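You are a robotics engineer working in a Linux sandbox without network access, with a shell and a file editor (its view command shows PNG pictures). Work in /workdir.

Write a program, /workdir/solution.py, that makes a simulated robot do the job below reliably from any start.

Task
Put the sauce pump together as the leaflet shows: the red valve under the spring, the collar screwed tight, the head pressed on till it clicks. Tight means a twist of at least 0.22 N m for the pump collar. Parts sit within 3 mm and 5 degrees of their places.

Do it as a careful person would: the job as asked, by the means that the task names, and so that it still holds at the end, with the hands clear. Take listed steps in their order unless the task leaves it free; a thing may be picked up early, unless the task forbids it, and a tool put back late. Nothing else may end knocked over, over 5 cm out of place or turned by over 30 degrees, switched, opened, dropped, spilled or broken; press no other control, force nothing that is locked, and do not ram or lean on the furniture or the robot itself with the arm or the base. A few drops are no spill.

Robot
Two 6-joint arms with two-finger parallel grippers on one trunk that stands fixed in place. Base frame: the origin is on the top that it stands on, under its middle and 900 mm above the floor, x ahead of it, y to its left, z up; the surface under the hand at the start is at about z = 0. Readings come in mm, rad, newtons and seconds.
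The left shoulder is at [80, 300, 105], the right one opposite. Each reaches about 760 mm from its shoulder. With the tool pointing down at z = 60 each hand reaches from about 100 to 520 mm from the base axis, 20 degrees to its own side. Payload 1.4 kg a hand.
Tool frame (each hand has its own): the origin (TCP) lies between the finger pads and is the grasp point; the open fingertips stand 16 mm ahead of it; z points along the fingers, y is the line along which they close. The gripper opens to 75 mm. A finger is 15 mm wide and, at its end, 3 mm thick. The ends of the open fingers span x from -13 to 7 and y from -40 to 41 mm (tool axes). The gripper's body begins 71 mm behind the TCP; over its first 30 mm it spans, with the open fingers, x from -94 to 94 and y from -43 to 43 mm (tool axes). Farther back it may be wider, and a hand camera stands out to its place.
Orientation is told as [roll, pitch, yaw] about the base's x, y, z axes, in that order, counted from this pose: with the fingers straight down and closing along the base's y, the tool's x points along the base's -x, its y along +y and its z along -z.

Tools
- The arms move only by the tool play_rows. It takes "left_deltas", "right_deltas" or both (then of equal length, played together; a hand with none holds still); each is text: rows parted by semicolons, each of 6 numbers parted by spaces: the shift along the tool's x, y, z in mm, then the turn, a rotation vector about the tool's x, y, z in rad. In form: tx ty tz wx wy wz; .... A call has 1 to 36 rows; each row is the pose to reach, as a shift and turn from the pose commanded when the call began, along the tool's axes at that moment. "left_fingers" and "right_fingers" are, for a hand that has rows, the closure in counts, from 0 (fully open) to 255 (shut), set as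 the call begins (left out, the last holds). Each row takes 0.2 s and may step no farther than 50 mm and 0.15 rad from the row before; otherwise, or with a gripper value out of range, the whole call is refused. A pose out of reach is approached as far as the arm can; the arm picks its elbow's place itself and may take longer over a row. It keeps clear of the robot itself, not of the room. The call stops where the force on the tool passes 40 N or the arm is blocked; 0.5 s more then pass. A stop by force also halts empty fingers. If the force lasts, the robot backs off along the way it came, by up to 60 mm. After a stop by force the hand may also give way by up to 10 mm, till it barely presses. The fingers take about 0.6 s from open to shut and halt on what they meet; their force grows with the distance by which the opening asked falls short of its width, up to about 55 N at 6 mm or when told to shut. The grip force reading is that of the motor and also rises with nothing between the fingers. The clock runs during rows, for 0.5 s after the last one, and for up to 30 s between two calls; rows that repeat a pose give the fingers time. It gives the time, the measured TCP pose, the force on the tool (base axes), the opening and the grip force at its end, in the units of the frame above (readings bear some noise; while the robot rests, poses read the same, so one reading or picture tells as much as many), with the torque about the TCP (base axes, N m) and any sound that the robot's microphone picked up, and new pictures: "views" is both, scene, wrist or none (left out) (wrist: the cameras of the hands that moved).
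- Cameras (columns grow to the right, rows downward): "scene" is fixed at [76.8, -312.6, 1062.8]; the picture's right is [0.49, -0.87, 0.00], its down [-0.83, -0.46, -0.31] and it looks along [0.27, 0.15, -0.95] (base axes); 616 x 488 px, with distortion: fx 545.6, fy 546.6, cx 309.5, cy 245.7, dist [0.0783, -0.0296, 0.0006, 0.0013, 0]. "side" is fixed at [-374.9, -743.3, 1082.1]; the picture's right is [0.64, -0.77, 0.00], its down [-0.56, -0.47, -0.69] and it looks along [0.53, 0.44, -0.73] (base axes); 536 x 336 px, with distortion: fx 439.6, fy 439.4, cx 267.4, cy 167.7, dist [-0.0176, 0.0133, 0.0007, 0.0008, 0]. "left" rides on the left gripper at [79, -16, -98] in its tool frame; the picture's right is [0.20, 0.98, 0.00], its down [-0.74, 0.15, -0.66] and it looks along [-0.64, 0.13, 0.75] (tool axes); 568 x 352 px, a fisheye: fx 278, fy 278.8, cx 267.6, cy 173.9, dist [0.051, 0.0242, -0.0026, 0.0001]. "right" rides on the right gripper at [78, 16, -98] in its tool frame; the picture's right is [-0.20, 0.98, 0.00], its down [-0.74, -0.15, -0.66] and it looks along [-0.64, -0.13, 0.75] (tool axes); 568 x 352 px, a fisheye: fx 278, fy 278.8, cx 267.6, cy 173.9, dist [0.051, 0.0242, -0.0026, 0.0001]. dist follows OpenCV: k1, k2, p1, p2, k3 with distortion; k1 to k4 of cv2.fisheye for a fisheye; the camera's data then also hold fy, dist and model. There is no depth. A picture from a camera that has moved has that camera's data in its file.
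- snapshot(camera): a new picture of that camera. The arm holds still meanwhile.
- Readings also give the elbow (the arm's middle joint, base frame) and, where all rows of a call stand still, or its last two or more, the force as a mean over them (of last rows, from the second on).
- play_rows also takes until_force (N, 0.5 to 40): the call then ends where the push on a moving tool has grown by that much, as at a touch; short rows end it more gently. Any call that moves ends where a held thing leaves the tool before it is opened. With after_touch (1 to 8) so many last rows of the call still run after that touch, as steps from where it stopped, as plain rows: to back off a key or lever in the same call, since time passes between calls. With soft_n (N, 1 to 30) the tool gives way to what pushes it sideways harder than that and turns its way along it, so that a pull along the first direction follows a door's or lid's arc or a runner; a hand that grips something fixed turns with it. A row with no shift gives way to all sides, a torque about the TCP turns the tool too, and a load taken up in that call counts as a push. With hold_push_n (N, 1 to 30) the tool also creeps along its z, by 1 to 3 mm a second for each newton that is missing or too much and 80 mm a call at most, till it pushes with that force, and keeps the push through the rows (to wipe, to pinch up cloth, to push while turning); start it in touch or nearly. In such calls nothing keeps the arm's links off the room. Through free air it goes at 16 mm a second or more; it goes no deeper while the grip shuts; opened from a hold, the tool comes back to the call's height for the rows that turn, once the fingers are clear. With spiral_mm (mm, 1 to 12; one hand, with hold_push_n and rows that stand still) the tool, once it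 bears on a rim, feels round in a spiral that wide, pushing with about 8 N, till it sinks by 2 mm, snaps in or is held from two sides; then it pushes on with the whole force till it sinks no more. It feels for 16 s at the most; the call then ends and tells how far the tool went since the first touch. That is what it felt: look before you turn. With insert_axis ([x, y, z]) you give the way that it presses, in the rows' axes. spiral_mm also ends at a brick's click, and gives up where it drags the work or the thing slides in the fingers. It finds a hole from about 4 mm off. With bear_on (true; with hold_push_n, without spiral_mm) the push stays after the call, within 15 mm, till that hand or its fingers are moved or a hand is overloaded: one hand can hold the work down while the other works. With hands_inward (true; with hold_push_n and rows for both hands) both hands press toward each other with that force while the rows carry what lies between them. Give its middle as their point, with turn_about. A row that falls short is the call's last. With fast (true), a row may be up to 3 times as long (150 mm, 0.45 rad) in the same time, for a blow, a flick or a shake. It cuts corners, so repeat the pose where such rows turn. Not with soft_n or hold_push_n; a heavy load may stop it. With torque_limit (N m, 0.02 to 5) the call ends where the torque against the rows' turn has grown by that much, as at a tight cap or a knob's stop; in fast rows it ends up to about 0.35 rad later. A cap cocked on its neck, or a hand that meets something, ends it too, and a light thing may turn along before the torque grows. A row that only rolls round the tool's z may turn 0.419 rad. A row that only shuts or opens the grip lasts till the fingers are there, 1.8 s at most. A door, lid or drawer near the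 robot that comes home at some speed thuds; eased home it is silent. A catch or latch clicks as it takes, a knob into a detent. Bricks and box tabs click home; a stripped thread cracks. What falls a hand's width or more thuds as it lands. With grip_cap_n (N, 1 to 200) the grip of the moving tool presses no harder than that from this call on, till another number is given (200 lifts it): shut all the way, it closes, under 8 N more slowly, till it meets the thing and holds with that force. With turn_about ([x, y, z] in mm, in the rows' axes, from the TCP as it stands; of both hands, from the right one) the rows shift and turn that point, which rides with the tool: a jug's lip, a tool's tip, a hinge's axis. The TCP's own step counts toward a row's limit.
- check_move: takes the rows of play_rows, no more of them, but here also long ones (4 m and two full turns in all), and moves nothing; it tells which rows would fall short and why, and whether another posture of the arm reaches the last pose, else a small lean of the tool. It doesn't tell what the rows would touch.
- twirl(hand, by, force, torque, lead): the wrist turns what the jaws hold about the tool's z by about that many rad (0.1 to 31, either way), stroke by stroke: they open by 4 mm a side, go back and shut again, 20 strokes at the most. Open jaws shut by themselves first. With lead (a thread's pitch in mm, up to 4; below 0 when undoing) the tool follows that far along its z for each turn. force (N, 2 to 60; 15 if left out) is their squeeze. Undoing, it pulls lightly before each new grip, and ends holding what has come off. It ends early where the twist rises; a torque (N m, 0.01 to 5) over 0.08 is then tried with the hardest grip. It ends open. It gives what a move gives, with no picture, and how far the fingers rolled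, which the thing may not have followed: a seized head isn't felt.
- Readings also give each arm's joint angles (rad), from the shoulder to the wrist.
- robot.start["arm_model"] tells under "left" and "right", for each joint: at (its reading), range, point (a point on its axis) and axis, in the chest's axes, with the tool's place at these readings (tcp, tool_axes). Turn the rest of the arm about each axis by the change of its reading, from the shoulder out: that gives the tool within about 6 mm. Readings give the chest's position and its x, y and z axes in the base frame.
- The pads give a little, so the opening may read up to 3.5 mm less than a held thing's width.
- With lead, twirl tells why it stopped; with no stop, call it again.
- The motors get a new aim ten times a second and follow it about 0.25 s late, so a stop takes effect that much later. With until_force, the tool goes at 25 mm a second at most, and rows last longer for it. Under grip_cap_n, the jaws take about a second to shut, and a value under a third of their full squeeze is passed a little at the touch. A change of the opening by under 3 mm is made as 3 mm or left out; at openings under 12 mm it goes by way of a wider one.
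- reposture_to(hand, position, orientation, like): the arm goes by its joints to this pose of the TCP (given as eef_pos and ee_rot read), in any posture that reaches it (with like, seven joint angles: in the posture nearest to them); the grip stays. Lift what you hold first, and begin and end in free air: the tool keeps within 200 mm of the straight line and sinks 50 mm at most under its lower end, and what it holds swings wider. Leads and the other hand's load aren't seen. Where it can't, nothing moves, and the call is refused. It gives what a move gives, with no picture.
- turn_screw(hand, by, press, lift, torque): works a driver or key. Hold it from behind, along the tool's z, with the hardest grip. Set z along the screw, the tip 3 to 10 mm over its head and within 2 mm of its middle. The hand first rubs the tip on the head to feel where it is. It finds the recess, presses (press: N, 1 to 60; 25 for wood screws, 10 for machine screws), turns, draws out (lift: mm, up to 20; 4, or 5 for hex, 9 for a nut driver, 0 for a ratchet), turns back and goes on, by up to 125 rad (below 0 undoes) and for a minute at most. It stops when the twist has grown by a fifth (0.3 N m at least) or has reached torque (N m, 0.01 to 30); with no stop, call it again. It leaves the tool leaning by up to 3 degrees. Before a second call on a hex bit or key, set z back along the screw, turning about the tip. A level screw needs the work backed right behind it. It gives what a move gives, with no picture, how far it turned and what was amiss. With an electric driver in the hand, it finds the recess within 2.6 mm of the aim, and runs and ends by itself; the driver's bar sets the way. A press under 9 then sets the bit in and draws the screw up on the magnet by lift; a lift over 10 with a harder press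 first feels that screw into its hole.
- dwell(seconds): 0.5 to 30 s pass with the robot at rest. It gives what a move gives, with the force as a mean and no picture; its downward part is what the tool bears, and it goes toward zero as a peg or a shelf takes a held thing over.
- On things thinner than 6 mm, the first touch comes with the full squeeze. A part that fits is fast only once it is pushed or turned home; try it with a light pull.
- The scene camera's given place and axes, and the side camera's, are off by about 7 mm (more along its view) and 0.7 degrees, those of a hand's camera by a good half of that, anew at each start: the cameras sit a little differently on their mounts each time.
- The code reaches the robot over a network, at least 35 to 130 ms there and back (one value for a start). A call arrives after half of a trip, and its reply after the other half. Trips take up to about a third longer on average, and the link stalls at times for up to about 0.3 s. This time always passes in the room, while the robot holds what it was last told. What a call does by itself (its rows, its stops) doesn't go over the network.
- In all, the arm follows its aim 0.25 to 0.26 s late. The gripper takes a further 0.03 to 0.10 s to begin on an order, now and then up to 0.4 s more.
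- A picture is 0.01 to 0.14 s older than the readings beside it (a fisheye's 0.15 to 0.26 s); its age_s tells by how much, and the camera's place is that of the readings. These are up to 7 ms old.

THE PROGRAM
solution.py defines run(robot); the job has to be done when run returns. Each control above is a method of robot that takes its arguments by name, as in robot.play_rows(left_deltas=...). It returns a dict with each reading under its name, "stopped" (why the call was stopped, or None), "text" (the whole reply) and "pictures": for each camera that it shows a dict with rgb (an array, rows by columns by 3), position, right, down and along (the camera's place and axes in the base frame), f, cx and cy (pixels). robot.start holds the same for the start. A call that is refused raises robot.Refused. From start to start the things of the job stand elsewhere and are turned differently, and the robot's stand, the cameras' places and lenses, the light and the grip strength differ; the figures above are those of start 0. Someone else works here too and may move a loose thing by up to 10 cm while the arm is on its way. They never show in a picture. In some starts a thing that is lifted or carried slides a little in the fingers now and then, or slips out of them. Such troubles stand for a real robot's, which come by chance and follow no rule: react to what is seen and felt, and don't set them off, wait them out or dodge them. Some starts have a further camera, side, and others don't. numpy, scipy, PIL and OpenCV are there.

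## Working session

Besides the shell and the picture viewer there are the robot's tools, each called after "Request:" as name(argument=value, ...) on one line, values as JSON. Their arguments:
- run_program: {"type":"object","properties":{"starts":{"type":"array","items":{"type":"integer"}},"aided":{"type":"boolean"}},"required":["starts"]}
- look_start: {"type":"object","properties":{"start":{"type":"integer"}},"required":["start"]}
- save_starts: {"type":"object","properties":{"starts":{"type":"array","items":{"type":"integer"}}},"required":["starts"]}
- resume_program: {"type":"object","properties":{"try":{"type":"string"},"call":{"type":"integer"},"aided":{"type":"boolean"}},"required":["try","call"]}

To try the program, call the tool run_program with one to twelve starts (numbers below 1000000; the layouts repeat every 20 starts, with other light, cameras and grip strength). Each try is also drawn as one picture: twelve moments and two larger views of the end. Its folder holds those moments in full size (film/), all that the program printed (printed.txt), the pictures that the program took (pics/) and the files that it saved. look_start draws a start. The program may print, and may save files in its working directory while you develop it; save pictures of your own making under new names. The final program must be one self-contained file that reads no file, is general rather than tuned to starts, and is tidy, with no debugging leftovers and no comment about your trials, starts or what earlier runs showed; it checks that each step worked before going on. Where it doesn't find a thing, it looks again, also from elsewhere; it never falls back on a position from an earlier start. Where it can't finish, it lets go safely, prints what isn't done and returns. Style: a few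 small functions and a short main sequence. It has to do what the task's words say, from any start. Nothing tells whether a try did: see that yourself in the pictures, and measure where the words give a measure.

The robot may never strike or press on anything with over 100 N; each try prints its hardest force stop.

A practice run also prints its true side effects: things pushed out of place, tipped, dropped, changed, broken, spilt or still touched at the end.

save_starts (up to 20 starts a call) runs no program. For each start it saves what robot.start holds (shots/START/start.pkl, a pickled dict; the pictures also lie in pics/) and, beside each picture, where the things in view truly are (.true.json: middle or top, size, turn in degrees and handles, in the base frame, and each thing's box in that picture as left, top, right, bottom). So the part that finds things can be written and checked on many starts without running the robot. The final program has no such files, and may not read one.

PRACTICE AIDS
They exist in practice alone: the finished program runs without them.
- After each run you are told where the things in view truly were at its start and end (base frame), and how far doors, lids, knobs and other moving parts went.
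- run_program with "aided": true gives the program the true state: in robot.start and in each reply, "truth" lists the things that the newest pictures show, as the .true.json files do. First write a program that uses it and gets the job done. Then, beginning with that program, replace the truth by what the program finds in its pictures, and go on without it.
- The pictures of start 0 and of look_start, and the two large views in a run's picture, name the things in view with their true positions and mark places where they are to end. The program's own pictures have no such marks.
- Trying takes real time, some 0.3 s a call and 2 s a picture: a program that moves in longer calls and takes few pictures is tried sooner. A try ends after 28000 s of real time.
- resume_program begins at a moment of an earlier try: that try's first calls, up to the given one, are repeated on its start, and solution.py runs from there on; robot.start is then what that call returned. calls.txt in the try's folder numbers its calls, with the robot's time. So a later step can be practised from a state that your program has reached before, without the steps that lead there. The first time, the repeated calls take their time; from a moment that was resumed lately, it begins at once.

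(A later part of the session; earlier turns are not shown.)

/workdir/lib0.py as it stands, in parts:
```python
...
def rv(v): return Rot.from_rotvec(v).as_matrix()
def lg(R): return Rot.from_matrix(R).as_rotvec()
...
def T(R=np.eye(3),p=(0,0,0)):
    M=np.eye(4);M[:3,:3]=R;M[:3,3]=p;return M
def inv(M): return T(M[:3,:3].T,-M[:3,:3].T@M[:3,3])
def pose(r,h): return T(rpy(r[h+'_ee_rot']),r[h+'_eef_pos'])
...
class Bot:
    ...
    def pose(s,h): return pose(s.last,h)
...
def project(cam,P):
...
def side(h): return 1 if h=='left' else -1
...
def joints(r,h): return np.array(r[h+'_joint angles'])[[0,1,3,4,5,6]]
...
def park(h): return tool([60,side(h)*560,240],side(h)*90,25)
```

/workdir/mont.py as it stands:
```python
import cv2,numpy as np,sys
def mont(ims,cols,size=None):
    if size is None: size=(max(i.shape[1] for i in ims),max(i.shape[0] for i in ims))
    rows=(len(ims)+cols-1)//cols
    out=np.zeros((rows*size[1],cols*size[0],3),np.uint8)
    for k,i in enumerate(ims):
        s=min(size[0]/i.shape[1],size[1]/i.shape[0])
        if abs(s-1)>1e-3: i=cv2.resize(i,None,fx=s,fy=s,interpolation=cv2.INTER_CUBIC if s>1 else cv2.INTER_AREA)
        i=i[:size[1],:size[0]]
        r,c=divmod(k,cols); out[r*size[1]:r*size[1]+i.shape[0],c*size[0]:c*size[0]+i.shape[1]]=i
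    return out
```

Request:
run_program(starts=[1,3,9], aided=true)

```text
start 1: the program ran to its end; ended at 125 s after 54 calls; force stops 0; side effects: none; picture: runs/005_start1/film.png
truly, at the start (base frame, mm): sauce crock middle [310.0, -70.0, 62.0], turned -90.0 degrees; crock lid middle [277.0, 113.0, 25.0], turned -86.0 degrees; pump barrel middle [453.0, 190.0, 60.0], turned 104.0 degrees; foot valve middle [323.0, 203.0, 20.0], turned 2.0 degrees; return spring middle [409.0, -47.0, 35.0], turned 174.0 degrees; pump plunger middle [410.0, -195.0, 60.0], turned -90.0 degrees; portion ring middle [213.0, -163.0, 18.0], turned 48.0 degrees; portion ring middle [327.0, -393.0, 12.0], turned -178.0 degrees; pump collar middle [295.0, -227.0, 25.0], turned 14.0 degrees; pump head middle [445.0, -368.0, 24.0], turned 44.0 degrees; roasted bean jar middle [410.0, 300.0, 50.0], turned -90.0 degrees; cup of grounds middle [370.0, 430.0, 33.0], turned -90.0 degrees; print key middle [593.0, -210.0, 79.0], slid to -0.0 (shut 0.0, open 3.0); probe thermometer middle [249.0, 393.0, 9.0], turned -100.0 degrees; sauce pump leaflet middle [603.0, 157.0, 133.0], turned -87.0 degrees; pump drying board middle [335.0, -70.0, 14.0], turned -90.0 degrees
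truly, at the end (base frame, mm): sauce crock middle [310.0, -70.0, 62.0], turned -90.0 degrees; crock lid middle [277.0, 113.0, 25.0], turned -86.0 degrees; pump barrel middle [453.0, 190.0, 60.0], turned 104.0 degrees; foot valve middle [323.0, 203.0, 20.0], turned 2.0 degrees; return spring middle [409.0, -47.0, 35.0], turned 174.0 degrees; pump plunger middle [410.0, -195.0, 60.0], turned -90.0 degrees; portion ring middle [213.0, -163.0, 18.0], turned 48.0 degrees; portion ring middle [327.0, -393.0, 12.0], turned -178.0 degrees; pump collar middle [295.0, -227.0, 25.0], turned 14.0 degrees; pump head middle [445.0, -368.0, 24.0], turned 44.0 degrees; teal t-shirt middle [98.0, 684.0, 32.0], its own corners (two of the hem, then the upper outer ends) [[19.0, 679.0, 1.0], [91.0, 689.0, 1.0], [148.0, 586.0, 1.0], [43.0, 761.0, 1.0]], the middle of its top edge [182.0, 662.0, 5.0], 20% lying open; bench brush middle [250.0, 620.0, 7.0], turned -82.0 degrees; probe thermometer middle [249.0, 393.0, 9.0], turned -100.0 degrees; sample pouch middle [320.0, -580.0, 6.0]; sample pouch middle [320.0, -695.0, 6.0]; cup of grounds middle [370.0, 430.0, 33.0], turned -90.0 degrees
truly, parts that move: print key slides from 0 (shut) to 3 (open) mm: -0 at the start, -0 to -0 on the way, -0 at the end; label printer cover turns from 0 (shut) to 95 (open) degrees: -0 at the start, -0 to -0 on the way, -0 at the end; sealer jaw turns from -24 (shut) to 0 (open) degrees: -24 at the start, -24 to -24 on the way, -24 at the end

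start 3: the program ran to its end; ended at 124 s after 54 calls; force stops 0; side effects: none; picture: runs/005_start3/film.png
truly, at the start (base frame, mm): sauce crock middle [343.0, -122.0, 62.0], turned -19.0 degrees; crock lid middle [272.0, 42.0, 25.0], turned -8.0 degrees; pump barrel middle [311.0, 169.0, 60.0], turned 29.0 degrees; foot valve middle [432.0, 126.0, 20.0], turned -26.0 degrees; return spring middle [490.0, -329.0, 9.0], turned -91.0 degrees; pump plunger middle [410.0, -245.0, 60.0], turned -90.0 degrees; portion ring middle [214.0, -335.0, 18.0], turned -76.0 degrees; portion ring middle [436.0, -412.0, 18.0], turned 86.0 degrees; pump collar middle [210.0, -222.0, 25.0], turned -177.0 degrees; pump head middle [300.0, -365.0, 24.0], turned -92.0 degrees; roasted bean jar middle [410.0, 250.0, 50.0], turned -90.0 degrees; cup of grounds middle [370.0, 380.0, 33.0], turned -90.0 degrees; print key middle [593.0, -260.0, 79.0], slid to -0.0 (shut 0.0, open 3.0); probe thermometer middle [249.0, 343.0, 9.0], turned -100.0 degrees; pump drying board middle [335.0, -120.0, 14.0], turned -90.0 degrees; label printer middle [610.0, -220.0, 51.0], turned -90.0 degrees
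truly, at the end (base frame, mm): sauce crock middle [343.0, -122.0, 62.0], turned -19.0 degrees; crock lid middle [272.0, 42.0, 25.0], turned -8.0 degrees; pump barrel middle [311.0, 169.0, 60.0], turned 29.0 degrees; foot valve middle [432.0, 126.0, 20.0], turned -26.0 degrees; return spring middle [490.0, -329.0, 9.0], turned -91.0 degrees; pump plunger middle [410.0, -245.0, 60.0], turned -90.0 degrees; portion ring middle [214.0, -335.0, 18.0], turned -76.0 degrees; portion ring middle [436.0, -412.0, 18.0], turned 86.0 degrees; pump collar middle [210.0, -222.0, 25.0], turned -177.0 degrees; pump head middle [300.0, -365.0, 24.0], turned -92.0 degrees; teal t-shirt middle [98.0, 634.0, 32.0], its own corners (two of the hem, then the upper outer ends) [[19.0, 629.0, 1.0], [91.0, 639.0, 1.0], [148.0, 536.0, 1.0], [43.0, 711.0, 1.0]], the middle of its top edge [182.0, 612.0, 5.0], 20% lying open; bench brush middle [250.0, 570.0, 7.0], turned -82.0 degrees; probe thermometer middle [249.0, 343.0, 9.0], turned -100.0 degrees; sample pouch middle [320.0, -630.0, 6.0]; cup of grounds middle [370.0, 380.0, 33.0], turned -90.0 degrees; sample pouch middle [320.0, -745.0, 6.0]
truly, parts that move: print key slides from 0 (shut) to 3 (open) mm: -0 at the start, -0 to -0 on the way, -0 at the end; label printer cover turns from 0 (shut) to 95 (open) degrees: -0 at the start, -0 to -0 on the way, -0 at the end

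start 9: the program ran to its end; ended at 122 s after 54 calls; force stops 0; side effects: none; picture: runs/005_start9/film.png
truly, at the start (base frame, mm): sauce crock middle [279.0, -126.0, 62.0], turned 98.0 degrees; crock lid middle [210.0, 187.0, 25.0], turned 94.0 degrees; pump barrel middle [500.0, 1.0, 44.0], turned -59.0 degrees; foot valve middle [459.0, 87.0, 20.0], turned 144.0 degrees; return spring middle [428.0, -90.0, 35.0], turned 1.0 degrees; pump plunger middle [410.0, -190.0, 60.0], turned -90.0 degrees; portion ring middle [394.0, -237.0, 18.0], turned 63.0 degrees; portion ring middle [483.0, -261.0, 12.0], turned 87.0 degrees; pump collar middle [456.0, -342.0, 25.0], turned 58.0 degrees; pump head middle [218.0, -276.0, 24.0], turned -146.0 degrees; roasted bean jar middle [410.0, 300.0, 50.0], turned -90.0 degrees; cup of grounds middle [370.0, 430.0, 33.0], turned -90.0 degrees; print key middle [593.0, -210.0, 79.0], slid to -0.0 (shut 0.0, open 3.0); probe thermometer middle [249.0, 393.0, 9.0], turned -100.0 degrees; sauce pump leaflet middle [615.0, 162.0, 133.0], turned -93.0 degrees; pump drying board middle [335.0, -66.0, 14.0], turned -90.0 degrees
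truly, at the end (base frame, mm): sauce crock middle [279.0, -126.0, 62.0], turned 98.0 degrees; crock lid middle [210.0, 187.0, 25.0], turned 94.0 degrees; pump barrel middle [500.0, 1.0, 44.0], turned -59.0 degrees; foot valve middle [459.0, 87.0, 20.0], turned 144.0 degrees; return spring middle [428.0, -90.0, 35.0], turned 1.0 degrees; pump plunger middle [410.0, -190.0, 60.0], turned -90.0 degrees; portion ring middle [394.0, -237.0, 18.0], turned 63.0 degrees; portion ring middle [483.0, -261.0, 12.0], turned 87.0 degrees; pump collar middle [456.0, -342.0, 25.0], turned 58.0 degrees; pump head middle [218.0, -276.0, 24.0], turned -146.0 degrees; probe thermometer middle [249.0, 393.0, 9.0], turned -100.0 degrees; sample pouch middle [320.0, -580.0, 6.0]; sample pouch middle [320.0, -695.0, 6.0]; cup of grounds middle [370.0, 430.0, 33.0], turned -90.0 degrees
truly, parts that move: print key slides from 0 (shut) to 3 (open) mm: -0 at the start, -0 to -0 on the way, -0 at the end; label printer cover turns from 0 (shut) to 95 (open) degrees: -0 at the start, -0 to -0 on the way, -0 at the end; sealer jaw turns from -24 (shut) to 0 (open) degrees: -24 at the start, -24 to -24 on the way, -24 at the end
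```

```bash
cd /workdir; cat >> lib0.py <<'E'
def rays(cam,uv):
    uv=np.asarray(uv,float);x=(uv[...,0]-cam['cx'])/cam['f'];y=(uv[...,1]-cam['cy'])/cam['fy'];d=cam['dist']
    if cam['model']=='fisheye':
        r=np.hypot(x,y)+1e-9;t=r.copy()
        for _ in range(8):
            t2=t*t;t=t-(t*(1+t2*(d[0]+t2*(d[1]+t2*(d[2]+t2*d[3]))))-r)/(1+t2*(3*d[0]+t2*(5*d[1]+t2*(7*d[2]+9*t2*d[3]))))
        v=np.stack([x/r*np.sin(t),y/r*np.sin(t),np.cos(t)],-1)
    else:
        a,b=x,y
        for _ in range(8):
            r=a*a+b*b;k=1+r*(d[0]+r*(d[1]+r*d[4]))
            a,b=(x-2*d[2]*a*b-d[3]*(r+2*a*a))/k,(y-d[2]*(r+2*b*b)-2*d[3]*a*b)/k
        v=np.stack([a,b,np.ones_like(a)],-1);v/=np.linalg.norm(v,axis=-1,keepdims=True)
    return v
def camT(c):
    u,_,v=np.linalg.svd(np.array([c['right'],c['down'],c['along']]).T);return T(u@v,c['position'])
def setcam(c,M): return dict(c,right=M[:3,0],down=M[:3,1],along=M[:3,2],position=M[:3,3])
def rect(w,h,z,n=30):
    t=np.linspace(-1,1,n);o=np.ones(n)
    return np.c_[np.r_[t,o,-t,-o]*w/2,np.r_[-o,t,o,-t]*h/2,np.full(4*n,z)]
E
python3 -c "
from mont import *
from lib0 import *
L=pickle.load(open('runs/005_start1/log.pkl','rb'))
th={t['name']:t for t in L[0]['truth']}
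ims=[]
for r in L[1:]:
    for k,c in r.get('pictures',{}).items():
        im=c['rgb'][:,:,::-1].copy()
        for n,w,h,z in(('pump drying board',620,260,12),('sauce crock',112,112,112),('crock lid',114,114,22)):
            t=th[n];P=rect(w,h,z,60)@rv([0,0,np.radians(t['yaw'])]).T+[*t['centre'][:2],0]
            for u in project(c,P):
                if np.abs(u).max()<2000: cv2.circle(im,tuple(int(x) for x in u),1,(0,255,0),-1)
        ims.append(im if k in('scene','side') else im[::-1,::-1].copy())
cv2.imwrite('v/a.png',mont(ims[:1]+ims[2::4],3,(568,352)))
"
```

```text
(no output)
```

View /workdir/v/a.png

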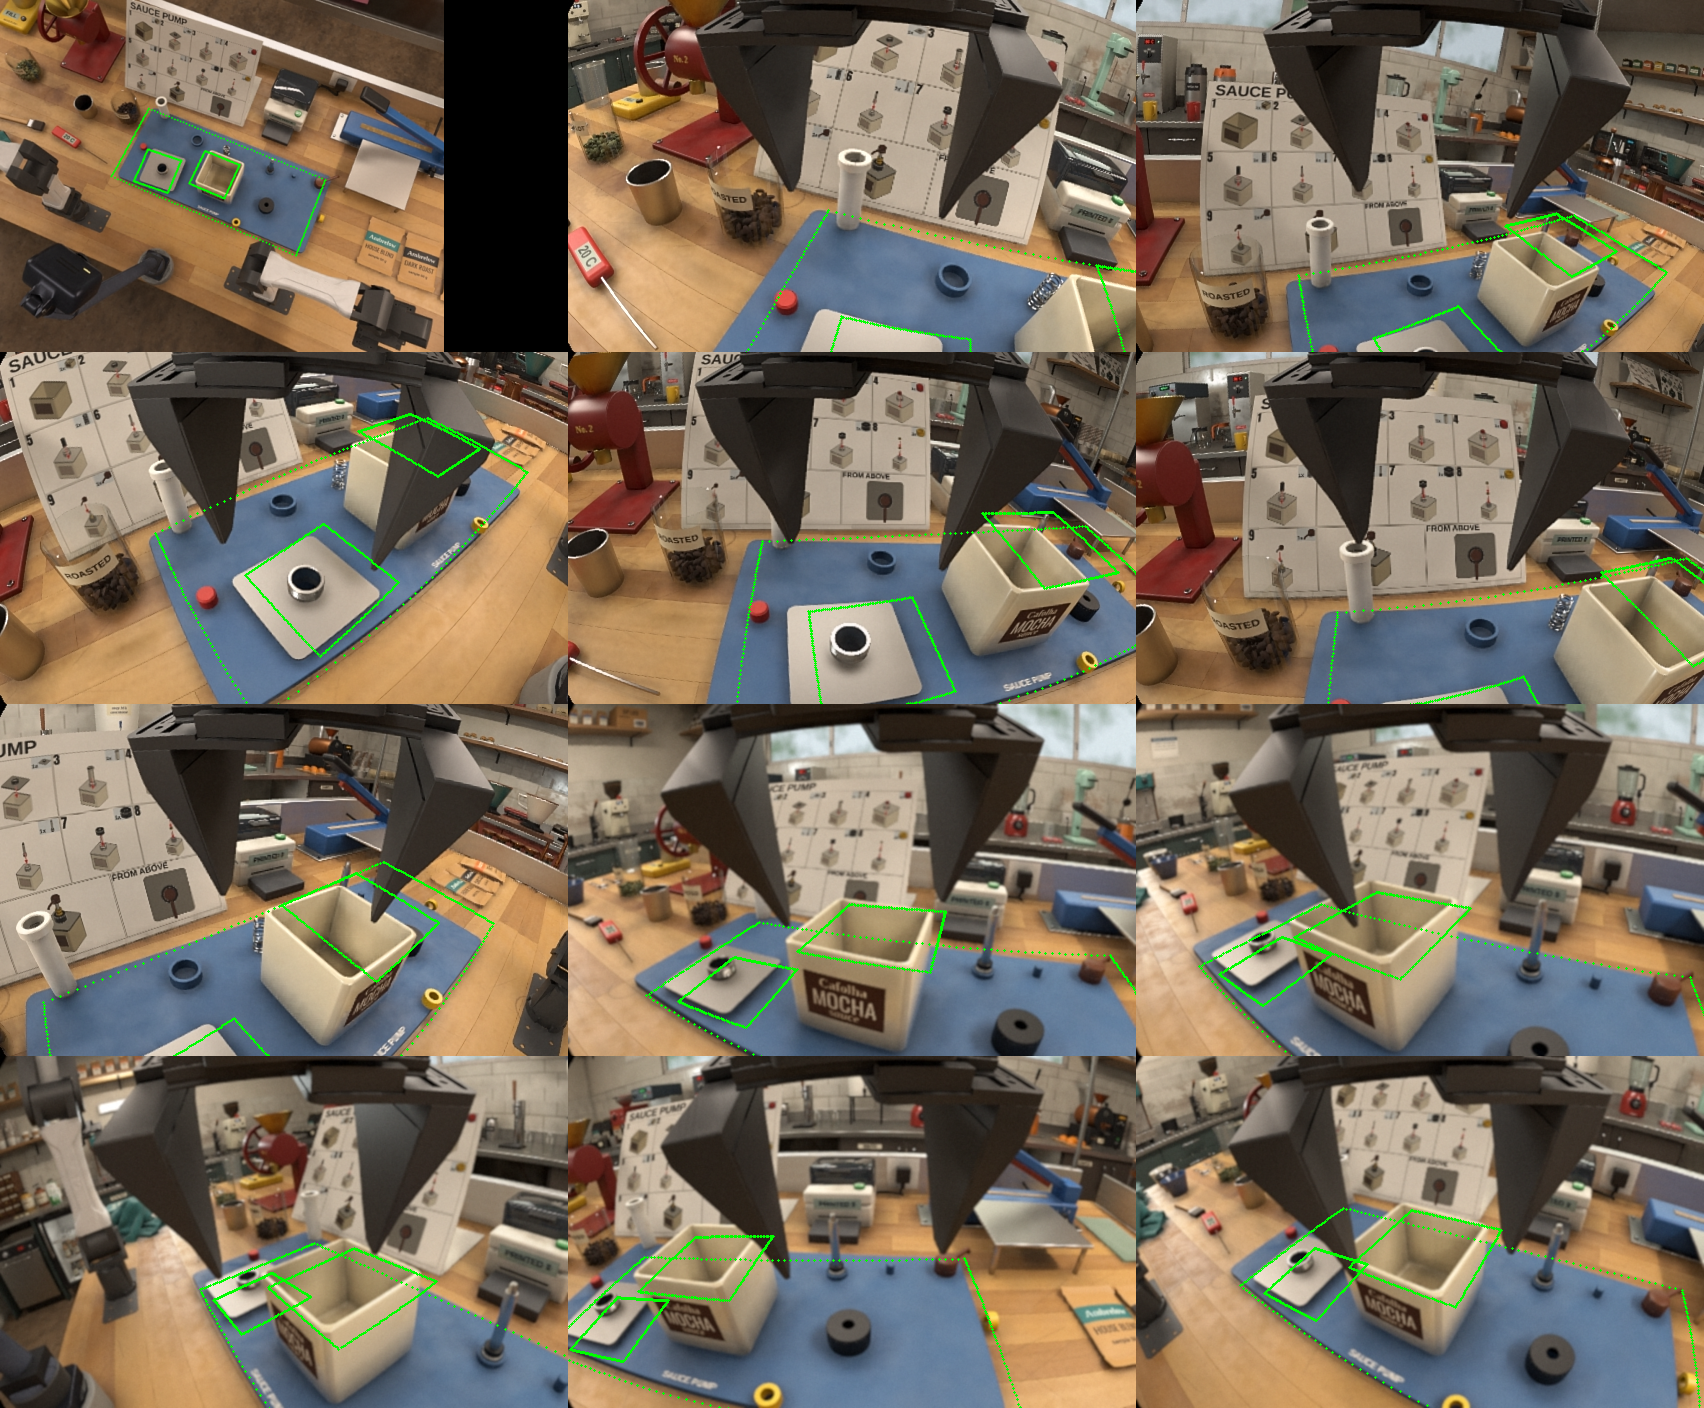

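```bash
cd /workdir; cat > fit0.py <<'E'
from lib0 import *
def sample(img,uv):
    u=uv.reshape(-1,uv.shape[-2],2).astype(np.float32)
    return cv2.remap(img,u[...,0],u[...,1],cv2.INTER_LINEAR,borderMode=cv2.BORDER_CONSTANT).reshape(uv.shape[:-1]+img.shape[2:])
def rsq(w,h,r,z,step=6):
    pts=[]
    for k,(cx,cy) in enumerate([(w/2-r,h/2-r),(-w/2+r,h/2-r),(-w/2+r,-h/2+r),(w/2-r,-h/2+r)]):
        a=np.linspace(0,np.pi/2,8)+k*np.pi/2;pts+=list(np.c_[cx+r*np.cos(a),cy+r*np.sin(a)])
    p=np.array(pts+pts[:1]);s=np.r_[0,np.cumsum(np.linalg.norm(np.diff(p,axis=0),axis=1))]
    f=lambda t:np.c_[np.interp(t%s[-1],s,p[:,0]),np.interp(t%s[-1],s,p[:,1]),np.full(len(t),z)]
    t=np.arange(0,s[-1],step);d=f(t+.3)-f(t-.3)
    return f(t),d/np.linalg.norm(d,axis=1,keepdims=True)
def circ(r,z,n=24):
    a=np.arange(n)*2*np.pi/n;return np.c_[r*np.cos(a),r*np.sin(a),np.full(n,z)],np.c_[-np.sin(a),np.cos(a),0*a]
def search(img,ok,uv,nrm,sig):
    s=np.arange(-2.5*sig-1,2.5*sig+1.01,.5);tg=nrm[:,::-1]*[1,-1]
    Q=uv[:,None]+s[None,:,None]*nrm[:,None]
    I=sum(sample(img,Q+k*tg[:,None]) for k in(-1.5,0,1.5))/3
    G=np.linalg.norm(I[:,2:]-I[:,:-2],axis=-1)*(sample(ok,Q)[:,1:-1]>.99);s=s[1:-1]
    pk=(G[:,1:-1]>=G[:,2:])&(G[:,1:-1]>G[:,:-2])&(G[:,2:]>0)&(G[:,:-2]>0)
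    sc=np.minimum(G[:,1:-1],15)*pk*np.exp(-s[1:-1]**2/2/sig**2);j=sc.argmax(1)+1;i=np.arange(len(uv))
    a,b,c=G[i,j-1],G[i,j],G[i,j+1]
    d=s[j]+.25*(a-c)/np.minimum(a-2*b+c,-1e-6)*pk[i,j-1]
    return d,np.clip(b/8,0,1)*pk[i,j-1]
def upd(x): return T(rv(x[3:]),x[:3])
E
cat > cal1.py <<'E'
from fit0 import *
from mont import *
import sys
def model(th,eye):
    out=[]
    def put(t,PT,keep=None):
        R=rv([0,0,np.radians(t['yaw'])]);P=PT[0]@R.T+[*t['centre'][:2],0];D=PT[1]@R.T
        f=(np.cross(D,[0,0,1])*(eye-P)).sum(1)>0
        m=f if keep=='near' else ~f if keep=='far' else np.ones(len(P),bool)
        out.append((P[m],D[m]))
    b=th['pump drying board'];put(b,rsq(620,260,12,12,8),'far');put(b,rsq(620,260,12,0,8),'near')
    put(th['crock lid'],rsq(114,114,10,22,5),'far');put(th['crock lid'],rsq(114,114,10,20,5),'near')
    put(th['sauce crock'],rsq(112,112,10,111,5),'far');put(th['sauce crock'],rsq(112,112,10,13,5),'near')
    for n,r,z0,z1 in(('pump collar',23,12,38),('foot valve',10.5,13,27)):
        if th[n]['tilt']==0: put(th[n],circ(r,z1),'far');put(th[n],circ(r,z0),'near')
    if th['pump barrel']['tilt']==0: put(th['pump barrel'],circ(11,108))
    return np.vstack([o[0] for o in out]),np.vstack([o[1] for o in out])
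def fitcam(c,M,th,ok,sigs):
    img=cv2.GaussianBlur(c['rgb'].astype(np.float32),(0,0),.8);M0=M
    for sg in sigs:
        P,D=model(th,M[:3,3]);cc=setcam(c,M);uv=project(cc,P);t=project(cc,P+D)-uv;n=t[:,::-1]*[1,-1]/np.linalg.norm(t,axis=1,keepdims=True)
        d,w=search(img,ok,uv,n,sg)
        r=least_squares(lambda x:np.r_[w*(((project(setcam(c,M@upd(x)),P)-uv)*n).sum(1)-d),x[:3]*sg/2,x[3:]*sg*10],np.zeros(6),loss='cauchy',f_scale=sg/2,x_scale=[1,1,1,.005,.005,.005])
        M=M@upd(r.x)
    return M,(w*np.exp(-d**2/2)).sum(),uv[w>0],d[w>0]
res={}
for s in (1,3,9):
  L=pickle.load(open(f'runs/005_start{s}/log.pkl','rb'));th={t['name']:t for t in L[0]['truth']}
  for h in('left','right'):
    R=[r for r in L[1:] if h in r.get('pictures',{})];C=[r['pictures'][h] for r in R]
    st=np.array([c['rgb'].mean(2) for c in C]);ok=cv2.erode(((np.percentile(st,85,axis=0)>95)).astype(np.float32),np.ones((7,7)));ok[:2]=ok[-2:]=0;ok[:,:2]=ok[:,-2:]=0
    best=[]
    Gs=[]
    for c in C:
        g=cv2.GaussianBlur(c['rgb'].astype(np.float32),(0,0),1.5);Gs.append(np.dstack([cv2.Sobel(g[...,0]-g[...,2],-1,*a) for a in((1,0),(0,1))])*ok[...,None])
    def score(x,blur):
        tot=0
        for c,G in zip(C,Gb):
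            M=camT(c)@upd(x);P,D=Ms[id(c)];tot+=sample(G,project(setcam(c,M),P)[None]).sum()
        return -tot
    from scipy.optimize import minimize
    Ms={id(c):model(th,camT(c)[:3,3]) for c in C}
    x=np.zeros(6);sc=np.array([5,5,5,.03,.03,.03])
    for bl in(14,8,4,2):
        Gb=[cv2.GaussianBlur(np.minimum(np.linalg.norm(G,axis=2),120),(0,0),bl) for G in Gs]
        x=minimize(lambda y:score(y*sc,bl)*(1-.003*(y[:3]**2).sum()),x/sc,method='Powell',options=dict(xtol=.03,ftol=1e-3)).x*sc
    print(s,h,np.round(x[:3],1),np.round(np.degrees(x[3:]),2))
    ims=[];res[s,h]=[]
    for r,c in zip(R,C):
        M,q,uv,d=fitcam(c,camT(c)@upd(x),th,ok,[5,4,3,2,2,1.5,1.5])
        res[s,h].append(dict(M=M,q=q,M0=camT(c),P=pose(r,h),j=joints(r,h)))
        im=c['rgb'][:,:,::-1].copy()
        for u,e in zip(uv,d): cv2.circle(im,tuple(int(round(a)) for a in u),1,(0,255,0) if abs(e)<1 else(0,0,255),-1)
        ims.append(im[::-1,::-1].copy())
    cv2.imwrite(f'v/c{s}{h}.png',mont(ims[:9],3))
pickle.dump(res,open('cal1.pkl','wb'))
for k,v in res.items():
    E=np.array([np.r_[(D:=inv(e['P'])@e['M']@inv(e['M0'])@e['P'])[:3,3],np.degrees(lg(D[:3,:3]))] for e in v])
    print(k,'tool-frame err med',np.round(np.median(E,0),2),'mad',np.round(1.48*np.median(np.abs(E-np.median(E,0)),0),2),np.round(np.median([e['q'] for e in v])))
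E
time python3 cal1.py
```

```text
1 left [-6.8 -6.3 -6.2] [-1.9  -2.29 -3.33]
1 right [-2.4  1.3 -1.1] [ 1.93 -1.32 -2.42]
3 left [ 5.3  0.9 -6.4] [ 3.09 -0.28 -0.22]
3 right [ 4.3  0.8 -1.8] [-1.48  0.38 -1.12]
9 left [12.6  3.6  0.3] [ 1.67 -2.06  6.25]
9 right [-0.7 -0.5  4.2] [-0.37 -0.76 -3.01]
(1, 'left') tool-frame err med [  4.9  -15.33  -4.49   2.61  -3.23  -1.97] mad [4.84 5.11 2.77 1.12 0.8  0.57] 152.0
(1, 'right') tool-frame err med [ 5.49 -5.18  2.7   2.11  2.18 -1.01] mad [2.78 2.05 1.97 0.78 1.17 0.8 ] 209.0
(3, 'left') tool-frame err med [12.    1.39 -0.56  0.3   2.36  0.38] mad [3.77 2.29 2.94 0.48 0.6  0.49] 176.0
(3, 'right') tool-frame err med [ 0.79  7.68 -4.18  0.89 -2.34 -1.36] mad [2.16 2.66 2.59 0.85 0.43 0.36] 241.0
(9, 'left') tool-frame err med [ 3.21  8.66  0.04 -2.51  2.28  5.81] mad [4.86 2.98 2.16 0.56 1.12 0.64] 152.0
(9, 'right') tool-frame err med [-1.53 -3.52  3.65  2.56 -0.11 -1.86] mad [1.71 1.13 1.   0.49 1.07 0.27] 205.0
real	0m17.696s
user	0m17.327s
sys	0m0.385s
```

View /workdir/v/c9left.png

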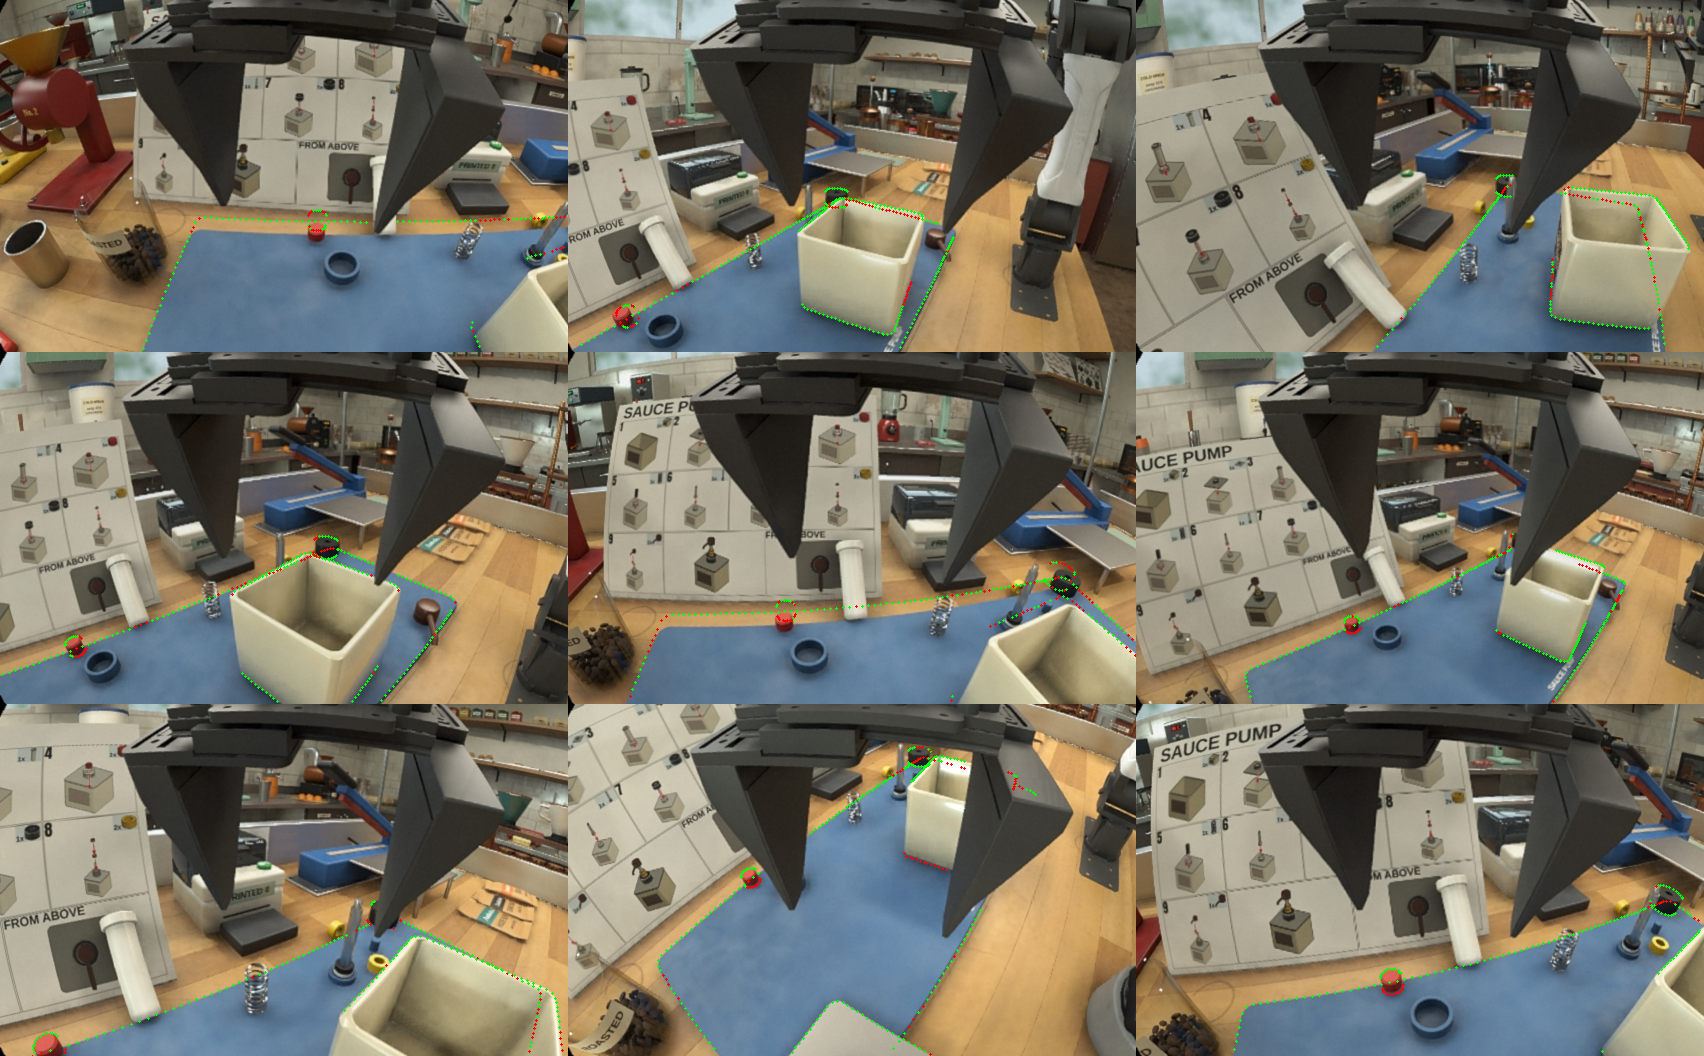

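```bash
cd /workdir; cat > cal2.py <<'E'
from fit0 import *
import itertools
from scipy.sparse import lil_matrix
out={}
sift=cv2.SIFT_create(contrastThreshold=.015)
for s in (1,3,9):
  L=pickle.load(open(f'runs/005_start{s}/log.pkl','rb'))
  for h in('left','right'):
    R=[r for r in L[1:] if h in r.get('pictures',{})];C=[r['pictures'][h] for r in R]
    st=np.array([c['rgb'].mean(2) for c in C]);ok=cv2.erode(((np.percentile(st,85,axis=0)>95)).astype(np.uint8),np.ones((11,11)))
    F=[]
    for c in C:
        k,d=sift.detectAndCompute(cv2.cvtColor(c['rgb'],cv2.COLOR_RGB2GRAY),ok);F.append((rays(c,np.array([p.pt for p in k])-.25),np.sqrt(d/d.sum(1,keepdims=True))))
    Ms=[camT(c) for c in C];mt=[]
    for i,j in itertools.combinations(range(len(C)),2):
        S=F[i][1]@F[j][1].T;b=S.argmax(1);top=np.sort(S,1)[:,-2:];g=((1-top[:,1])<.55*(1-top[:,0]))&(S.argmax(0)[b]==np.arange(len(b)))
        a=np.nonzero(g)[0];b=b[a]
        if len(a)<15: continue
        u,v=F[i][0][a],F[j][0][b]
        E,m=cv2.findEssentialMat(u[:,:2]/u[:,2:],v[:,:2]/v[:,2:],np.eye(3),cv2.RANSAC,.999,1.2/278)
        if m is None or m.sum()<15: continue
        mt+=[(i,j,x,y) for x,y in zip(a[m[:,0]>0],b[m[:,0]>0])]
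    mt=np.array(mt);U=np.array([F[i][0][a] for i,j,a,b in mt]);V=np.array([F[j][0][b] for i,j,a,b in mt])
    out[s,h]=dict(mt=mt,U=U,V=V,M=np.array(Ms),P=np.array([pose(r,h) for r in R]),q=np.array([joints(r,h) for r in R]))
    print(s,h,len(mt),np.bincount(mt[:,:2].ravel()))
pickle.dump(out,open('cal2.pkl','wb'))
E
cat > cal3.py <<'E'
from fit0 import *
np.set_printoptions(precision=2,suppress=True,linewidth=160)
out=pickle.load(open('cal2.pkl','rb'))
def epi(M,d):
    i,j=d['mt'][:,0],d['mt'][:,1]
    u=np.einsum('nab,nb->na',M[i,:3,:3],d['U']);v=np.einsum('nab,nb->na',M[j,:3,:3],d['V']);t=M[j,:3,3]-M[i,:3,3]
    a,b=np.cross(t,u),np.cross(t,v)
    return 278*(a*v).sum(1)/np.sqrt((a*a).sum(1)+(b*b).sum(1))
def solve(f,n,sc):
    x=np.zeros(n)
    for fs in(3,1,.4):
        x=least_squares(lambda y:f(y*sc),x,loss='cauchy',f_scale=fs,max_nfev=25).x
    return x*sc
if __name__=='__main__':
  res={}
  for (s,h),d in out.items():
    k=np.random.default_rng(0).permutation(len(d['mt']))[:6000];d=dict(d,mt=d['mt'][k],U=d['U'][k],V=d['V'][k])
    X=inv(d['P'][0])@d['M'][0];n=len(d['M'])
    s6=np.array([3,3,3,.03,.03,.03])
    m1=lambda x:d['M']@upd(x)
    x=solve(lambda x:np.r_[epi(m1(x),d),x/s6*.3],6,s6);print(s,h,'const',np.median(np.abs(epi(m1(x),d))),x[:3],np.degrees(x[3:]))
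    s2=np.r_[[.02]*6,2.5,2.5,2.5,.005,.005,.005]
    m2=lambda x:np.array([fk(h,q+x[:6])@inv(fk(h,q))@M@upd(x[6:]) for q,M in zip(d['q'],d['M'])])
    y=solve(lambda x:np.r_[epi(m2(x),d),x/s2*.3],12,s2);print('   joints',np.median(np.abs(epi(m2(y),d))),np.degrees(y[:6]),y[6:9],np.degrees(y[9:]))
    B=m2(y);s3=np.tile([2,2,2,.01,.01,.01],n)
    m3=lambda x:np.array([M@upd(z) for M,z in zip(B,x.reshape(-1,6))])
    z=solve(lambda x:np.r_[epi(m3(x),d),x/s3*.3],6*n,s3);Z=z.reshape(-1,6);print('   free',np.median(np.abs(epi(m3(z),d))),Z[:,:3].std(0),np.degrees(Z[:,3:].std(0)))
    res[s,h]=m3(z)
  pickle.dump(res,open('cal3.pkl','wb'))
E
time python3 cal2.py; time python3 cal3.py
```

```text
1 left 18640 [1023 1625 2328 2075 2321 1151 2000 1879 1201 1449 1682 1279 1375 1779
 2240 1869 1776  947 1404 1423 2036 2418]
1 right 14597 [2095 1563 1435 1244 1947 1323 2106  613 1520  546 1298 1263  579 1181
 1093 1345 1045 1487 2129  741  774 1867]
3 left 19662 [ 968 2156 1929 2135 1669 2139 1215 1892 1176 1540 1837 1568 2320 2108
 1717 1803 1445 2598 1428 2066 2541 1074]
3 right 17592 [1828 1633 1551 1346 1583 2024 1235 1282  793 1594 2194 1939 1145 1941
 2001 1042 1761 1406 1649 1648 1709 1880]
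9 left 17410 [1237 1878 1838 1678 1752 1978 1722 1033 1429 1708 1383 1923 1534 1696
 1667 1803 1034 2069 2166  734 1086 1472]
9 right 13604 [1063 1915 1289 1081  955 1425  675 1461 1586 1012 1256 1830  769 1766
  831 1394  554 1067 1394 1695 1658  532]
1 left const 1.6851443471394045 [ 11.74 -22.57   0.49] [-2.78  0.8  -3.61]
   joints 0.4608741414548082 [ -0.     1.63  -1.32  -3.74  -1.55 -26.31] [-61.27   5.21   0.79] [  0.26  17.98 -21.07]
   free 0.14602502976514126 [0.95 0.67 0.55] [0.16 0.23 0.13]
1 right const 1.6711980249768041 [ 3.66 13.41 -9.87] [ 1.93  0.7  -2.37]
   joints 0.6166308764961286 [ 0.   -0.28  2.16  0.28  1.9  -0.82] [ 1.64  1.27 -6.07] [ 0.15 -0.24 -0.04]
   free 0.15160110925619982 [1.56 1.1  1.35] [0.23 0.3  0.11]
3 left const 1.0524693336661368 [-2.64  6.91 -4.78] [ 1.24  0.17 -0.37]
   joints 0.4918743950585824 [  0.     0.39   0.88   1.15  -1.33 -40.66] [-83.22  23.69   9.1 ] [ -0.02  26.55 -30.47]
   free 0.13992481842278906 [0.91 0.52 0.81] [0.18 0.25 0.11]
3 right const 1.0200807030730359 [-0.75 -2.93  2.26] [-0.71  0.43 -0.6 ]
   joints 0.48224877699236224 [-0.    0.69  0.68 -3.1   0.78 97.41] [-113.96  118.89   93.5 ] [  0.28  64.71 -74.54]
   free 0.16653585303257928 [1.01 0.56 0.74] [0.13 0.23 0.14]
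9 left const 1.63068576737429 [-10.31  11.22  -8.43] [ 1.09 -2.18  5.79]
   joints 0.6865979854075279 [ 0.    1.2  -0.38  2.07  2.48 -4.85] [-1.94  9.29 -3.94] [ 0.18 -0.13 -0.06]
   free 0.13435412789155832 [0.84 0.74 1.25] [0.23 0.23 0.14]
9 right const 1.4349048779613707 [-0.9  -3.15  0.81] [-0.39  0.31 -2.89]
   joints 0.5339473087905795 [ 0.    1.49  1.37 -1.55  2.47 -0.78] [-2.3  -0.41 -3.47] [-0.39  0.15 -0.47]
   free 0.1683985025649593 [1.41 0.81 0.86] [0.16 0.23 0.16]
real	0m27.946s
user	0m52.247s
sys	0m0.471s

real	0m45.783s
user	1m21.915s
sys	0m0.364s
```

```bash
cd /workdir; cat > cal4.py <<'E'
from cal3 import *
def grav(h,q):
    F=fk(h,q,True);a,b,c,d,e,f=F
    pts=[((b@[0,0,132,1])[:3],1.2),((c@[-50,0,122,1])[:3],1.0),((d@[0,0,40,1])[:3],.45),((e@[0,0,20,1])[:3],.4),((f@[-30,0,-90,1])[:3],.7)]
    ax=[(b,1),(c,1),(d,1),(e,0),(f@T(np.eye(3),[-44,0,0]),2)];s=side(h);sg=[1,1,1,-s,-s]
    return np.r_[0,[sg[k]*sum(np.cross(p-M[:3,3],[0,0,-9.81e-3*m])@M[:3,i] for p,m in pts[k:]) for k,(M,i) in enumerate(ax)]]
def rob(r,c=.4): return r/(1+(r/c)**2)**.25
if __name__=='__main__':
 free=pickle.load(open('cal3.pkl','rb'))
 for (s,h),d in out.items():
    k=np.nonzero(np.abs(epi(free[s,h],d))<.6)[0];k=np.random.default_rng(0).permutation(k)[:3000];d=dict(d,mt=d['mt'][k],U=d['U'][k],V=d['V'][k])
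    G=np.array([grav(h,q) for q in d['q']]);dq=np.sign(np.diff(np.vstack([ik(h,park(h)),d['q']]),axis=0))
    if s==1: print(G.mean(0),G.std(0))
    print(s,h,'free',np.std(epi(free[s,h],d)))
    for name,terms in [('off',[]),('sag',[G]),('sag+sgn',[G,np.tanh(G/.03)]),('sag+dir',[G,dq]),('sag+scale',[G,d['q']-d['q'].mean(0)]),('sag+sgn+dir',[G,np.tanh(G/.03),dq])]:
        sc=np.r_[[.03]*6,2.5,2.5,2.5,.005,.005,.005,[.01]*6*len(terms)]
        def m(x):
            D=x[:6]+sum(t*x[12+6*i:18+6*i] for i,t in enumerate(terms))+0*G
            return np.array([fk(h,q+e)@inv(fk(h,q))@M@upd(x[6:12]) for q,e,M in zip(d['q'],D,d['M'])])
        x=least_squares(lambda y:np.r_[epi(m(y*sc),d),y*3],0*sc).x*sc
        print('  ',name,'%.2f'%np.std(epi(m(x),d)),np.degrees(x[:6]),*np.degrees(x[12:]).reshape(-1,6))
E
time python3 cal4.py
```

```text
[ 0.    6.45  5.33  0.5   0.01 -0.  ] [0.   2.03 0.23 0.2  0.04 0.01]
1 left free 0.22356294035871885
   off 0.70 [ 0.    1.62 -1.06 -3.94 -1.57  1.43]
   sag 0.67 [ 0.    0.9  -1.35 -3.75 -1.56  1.4 ] [-0.    0.03  0.06  0.28  0.39  0.2 ]
   sag+sgn 0.64 [-0.    0.85 -1.26 -3.98 -1.55  1.48] [-0.    0.03  0.1   0.12  0.07  0.02] [ 0.    0.09 -0.14  0.14  0.05  0.49]
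   sag+dir 0.47 [-0.    0.44 -1.88 -3.23 -1.46  1.43] [ 0.    0.06  0.11  0.27 -0.1   0.02] [-0.04  0.    0.05 -0.02 -0.19 -0.22]
   sag+scale 0.59 [-0.   -0.28 -1.33 -2.76 -1.49  1.49] [-0.    0.07 -0.01 -0.03 -0.02  0.08] [ 0.75  0.07  0.18 -0.56 -0.25 -0.48]
   sag+sgn+dir 0.47 [-0.    0.41 -1.74 -3.25 -1.46  1.43] [ 0.    0.06  0.12  0.24 -0.08  0.  ] [ 0.    0.05 -0.19  0.02 -0.    0.07] [-0.04  0.    0.05 -0.02 -0.19 -0.22]
[0.   4.49 5.23 0.43 0.01 0.  ] [0.   2.33 0.23 0.25 0.07 0.01]
1 right free 0.2271485552449805
   off 0.92 [-0.   -0.41  1.87  0.73  1.81 -0.69]
   sag 0.86 [ 0.    0.45 -0.87  1.85  1.8  -0.67] [-0.   -0.03  0.22 -0.05  1.65  0.15]
   sag+sgn 0.82 [-0.    0.28 -0.42  1.38  1.83 -0.63] [-0.   -0.04  0.25 -0.33  0.62  0.01] [ 0.    0.03 -0.05  0.24  0.16  0.44]
   sag+dir 0.46 [ 0.    0.32  0.25  1.71  1.66 -0.94] [ 0.    0.   -0.02  0.07  0.75  0.06] [-0.04 -0.    0.04 -0.2  -0.16 -0.21]
   sag+scale 0.83 [ 0.    0.52 -1.66  2.38  1.81 -0.64] [-0.   -0.06  0.28 -0.05  0.59  0.09] [-0.18  0.29  0.05 -0.18 -0.93 -0.4 ]
   sag+sgn+dir 0.45 [ 0.    0.28  0.26  1.48  1.68 -0.9 ] [ 0.   -0.    0.01 -0.06  0.63  0.  ] [0.   0.03 0.03 0.14 0.02 0.16] [-0.04 -0.01  0.05 -0.15 -0.16 -0.2 ]
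3 left free 0.22356690126236495
   off 0.72 [-0.    0.62  0.67  1.38 -1.43 -0.24]
   sag 0.70 [-0.    0.27  0.56  1.41 -1.44 -0.26] [-0.    0.02  0.03  0.29  1.26  0.05]
   sag+sgn 0.68 [ 0.    0.19  0.57  1.5  -1.41 -0.22] [-0.    0.02  0.04  0.33  0.2   0.  ] [0.   0.02 0.06 0.03 0.18 0.06]
   sag+dir 0.47 [-0.    0.26 -0.3   1.75 -1.33 -0.29] [-0.    0.04  0.09  0.37  0.33  0.01] [-0.06 -0.08 -0.   -0.07 -0.19 -0.17]
   sag+scale 0.66 [ 0.   -0.08  0.95  2.02 -1.44 -0.2 ] [-0.    0.07 -0.18  0.4   0.67 -0.01] [ 0.05  0.08  0.51 -0.32 -0.86 -0.38]
   sag+sgn+dir 0.46 [ 0.    0.17 -0.18  1.74 -1.32 -0.27] [-0.    0.05  0.08  0.33 -0.08 -0.  ] [ 0.    0.02 -0.02  0.11  0.1   0.01] [-0.04 -0.07  0.01 -0.07 -0.16 -0.16]
3 right free 0.23917016348763273
   off 0.73 [-0.    0.54  0.95 -3.21  0.79 -1.15]
   sag 0.70 [ 0.    0.81 -1.28 -2.46  0.85 -1.14] [-0.   -0.    0.23  0.15  0.94  0.14]
   sag+sgn 0.68 [-0.    0.73 -1.42 -2.22  0.89 -1.14] [ 0.   -0.    0.26  0.18  0.35  0.01] [ 0.    0.08 -0.16 -0.02  0.11  0.39]
   sag+dir 0.52 [ 0.    0.48 -1.23 -2.08  0.79 -1.26] [0.   0.03 0.17 0.16 0.61 0.05] [-0.03 -0.14 -0.08 -0.05 -0.14 -0.1 ]
   sag+scale 0.67 [-0.    0.41 -1.61 -1.63  0.85 -1.12] [-0.    0.01  0.19  0.    0.34  0.11] [ 0.19 -0.12 -0.05 -0.5  -0.41 -0.32]
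   sag+sgn+dir 0.51 [ 0.    0.39 -1.05 -2.05  0.81 -1.25] [0.   0.04 0.16 0.17 0.18 0.01] [-0.    0.04 -0.12  0.02  0.08  0.22] [-0.03 -0.14 -0.08 -0.05 -0.13 -0.07]
9 left free 0.22028424329935703
   off 1.01 [ 0.    0.87 -0.52  2.36  2.71 -4.86]
   sag 0.98 [ 0.    0.48  1.64  1.42  2.69 -4.8 ] [-0.    0.02 -0.2   0.39  1.39  0.24]
   sag+sgn 0.94 [ 0.    0.39  1.12  1.45  2.67 -4.71] [ 0.    0.02 -0.14  0.26  0.06  0.02] [-0.    0.04  0.12  0.3   0.19  0.43]
   sag+dir 0.74 [ 0.    0.56  0.76  1.61  2.74 -4.84] [ 0.    0.05 -0.16  0.77  0.08  0.14] [-0.04 -0.02  0.1  -0.04 -0.2  -0.21]
   sag+scale 0.90 [-0.    1.17  1.94  1.82  2.63 -4.72] [-0.   -0.03 -0.44  0.77  0.59  0.18] [-0.03  1.28  1.03 -0.11 -1.02 -0.35]
   sag+sgn+dir 0.73 [ 0.    0.52  0.54  1.67  2.72 -4.82] [ 0.    0.05 -0.15  0.69 -0.25  0.01] [0.   0.06 0.06 0.08 0.05 0.32] [-0.04 -0.    0.11 -0.04 -0.19 -0.17]
9 right free 0.24067033145907477
   off 0.80 [-0.    1.5   0.95 -1.18  2.5  -1.18]
   sag 0.77 [ 0.    0.85  0.18 -0.79  2.52 -1.17] [-0.    0.04  0.13  0.26  0.38  0.31]
   sag+sgn 0.71 [ 0.    0.87  0.39 -0.94  2.46 -1.23] [0.   0.03 0.11 0.15 0.49 0.03] [-0.    0.1   0.04  0.09  0.02  0.84]
   sag+dir 0.47 [ 0.    0.7   0.44 -0.33  2.42 -1.3 ] [0.   0.06 0.03 0.21 0.26 0.01] [-0.04 -0.08 -0.01 -0.08 -0.12 -0.24]
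   sag+scale 0.72 [ 0.    0.47 -0.43 -0.53  2.51 -1.16] [-0.    0.07  0.21  0.32  0.2   0.23] [-0.04 -0.16 -0.02 -0.02 -0.19 -0.63]
   sag+sgn+dir 0.47 [-0.    0.62  0.52 -0.43  2.41 -1.29] [0.   0.06 0.02 0.19 0.19 0.  ] [-0.    0.07  0.06  0.04  0.01  0.06] [-0.04 -0.08 -0.01 -0.08 -0.12 -0.24]
real	0m14.622s
user	0m28.319s
sys	0m0.048s
```

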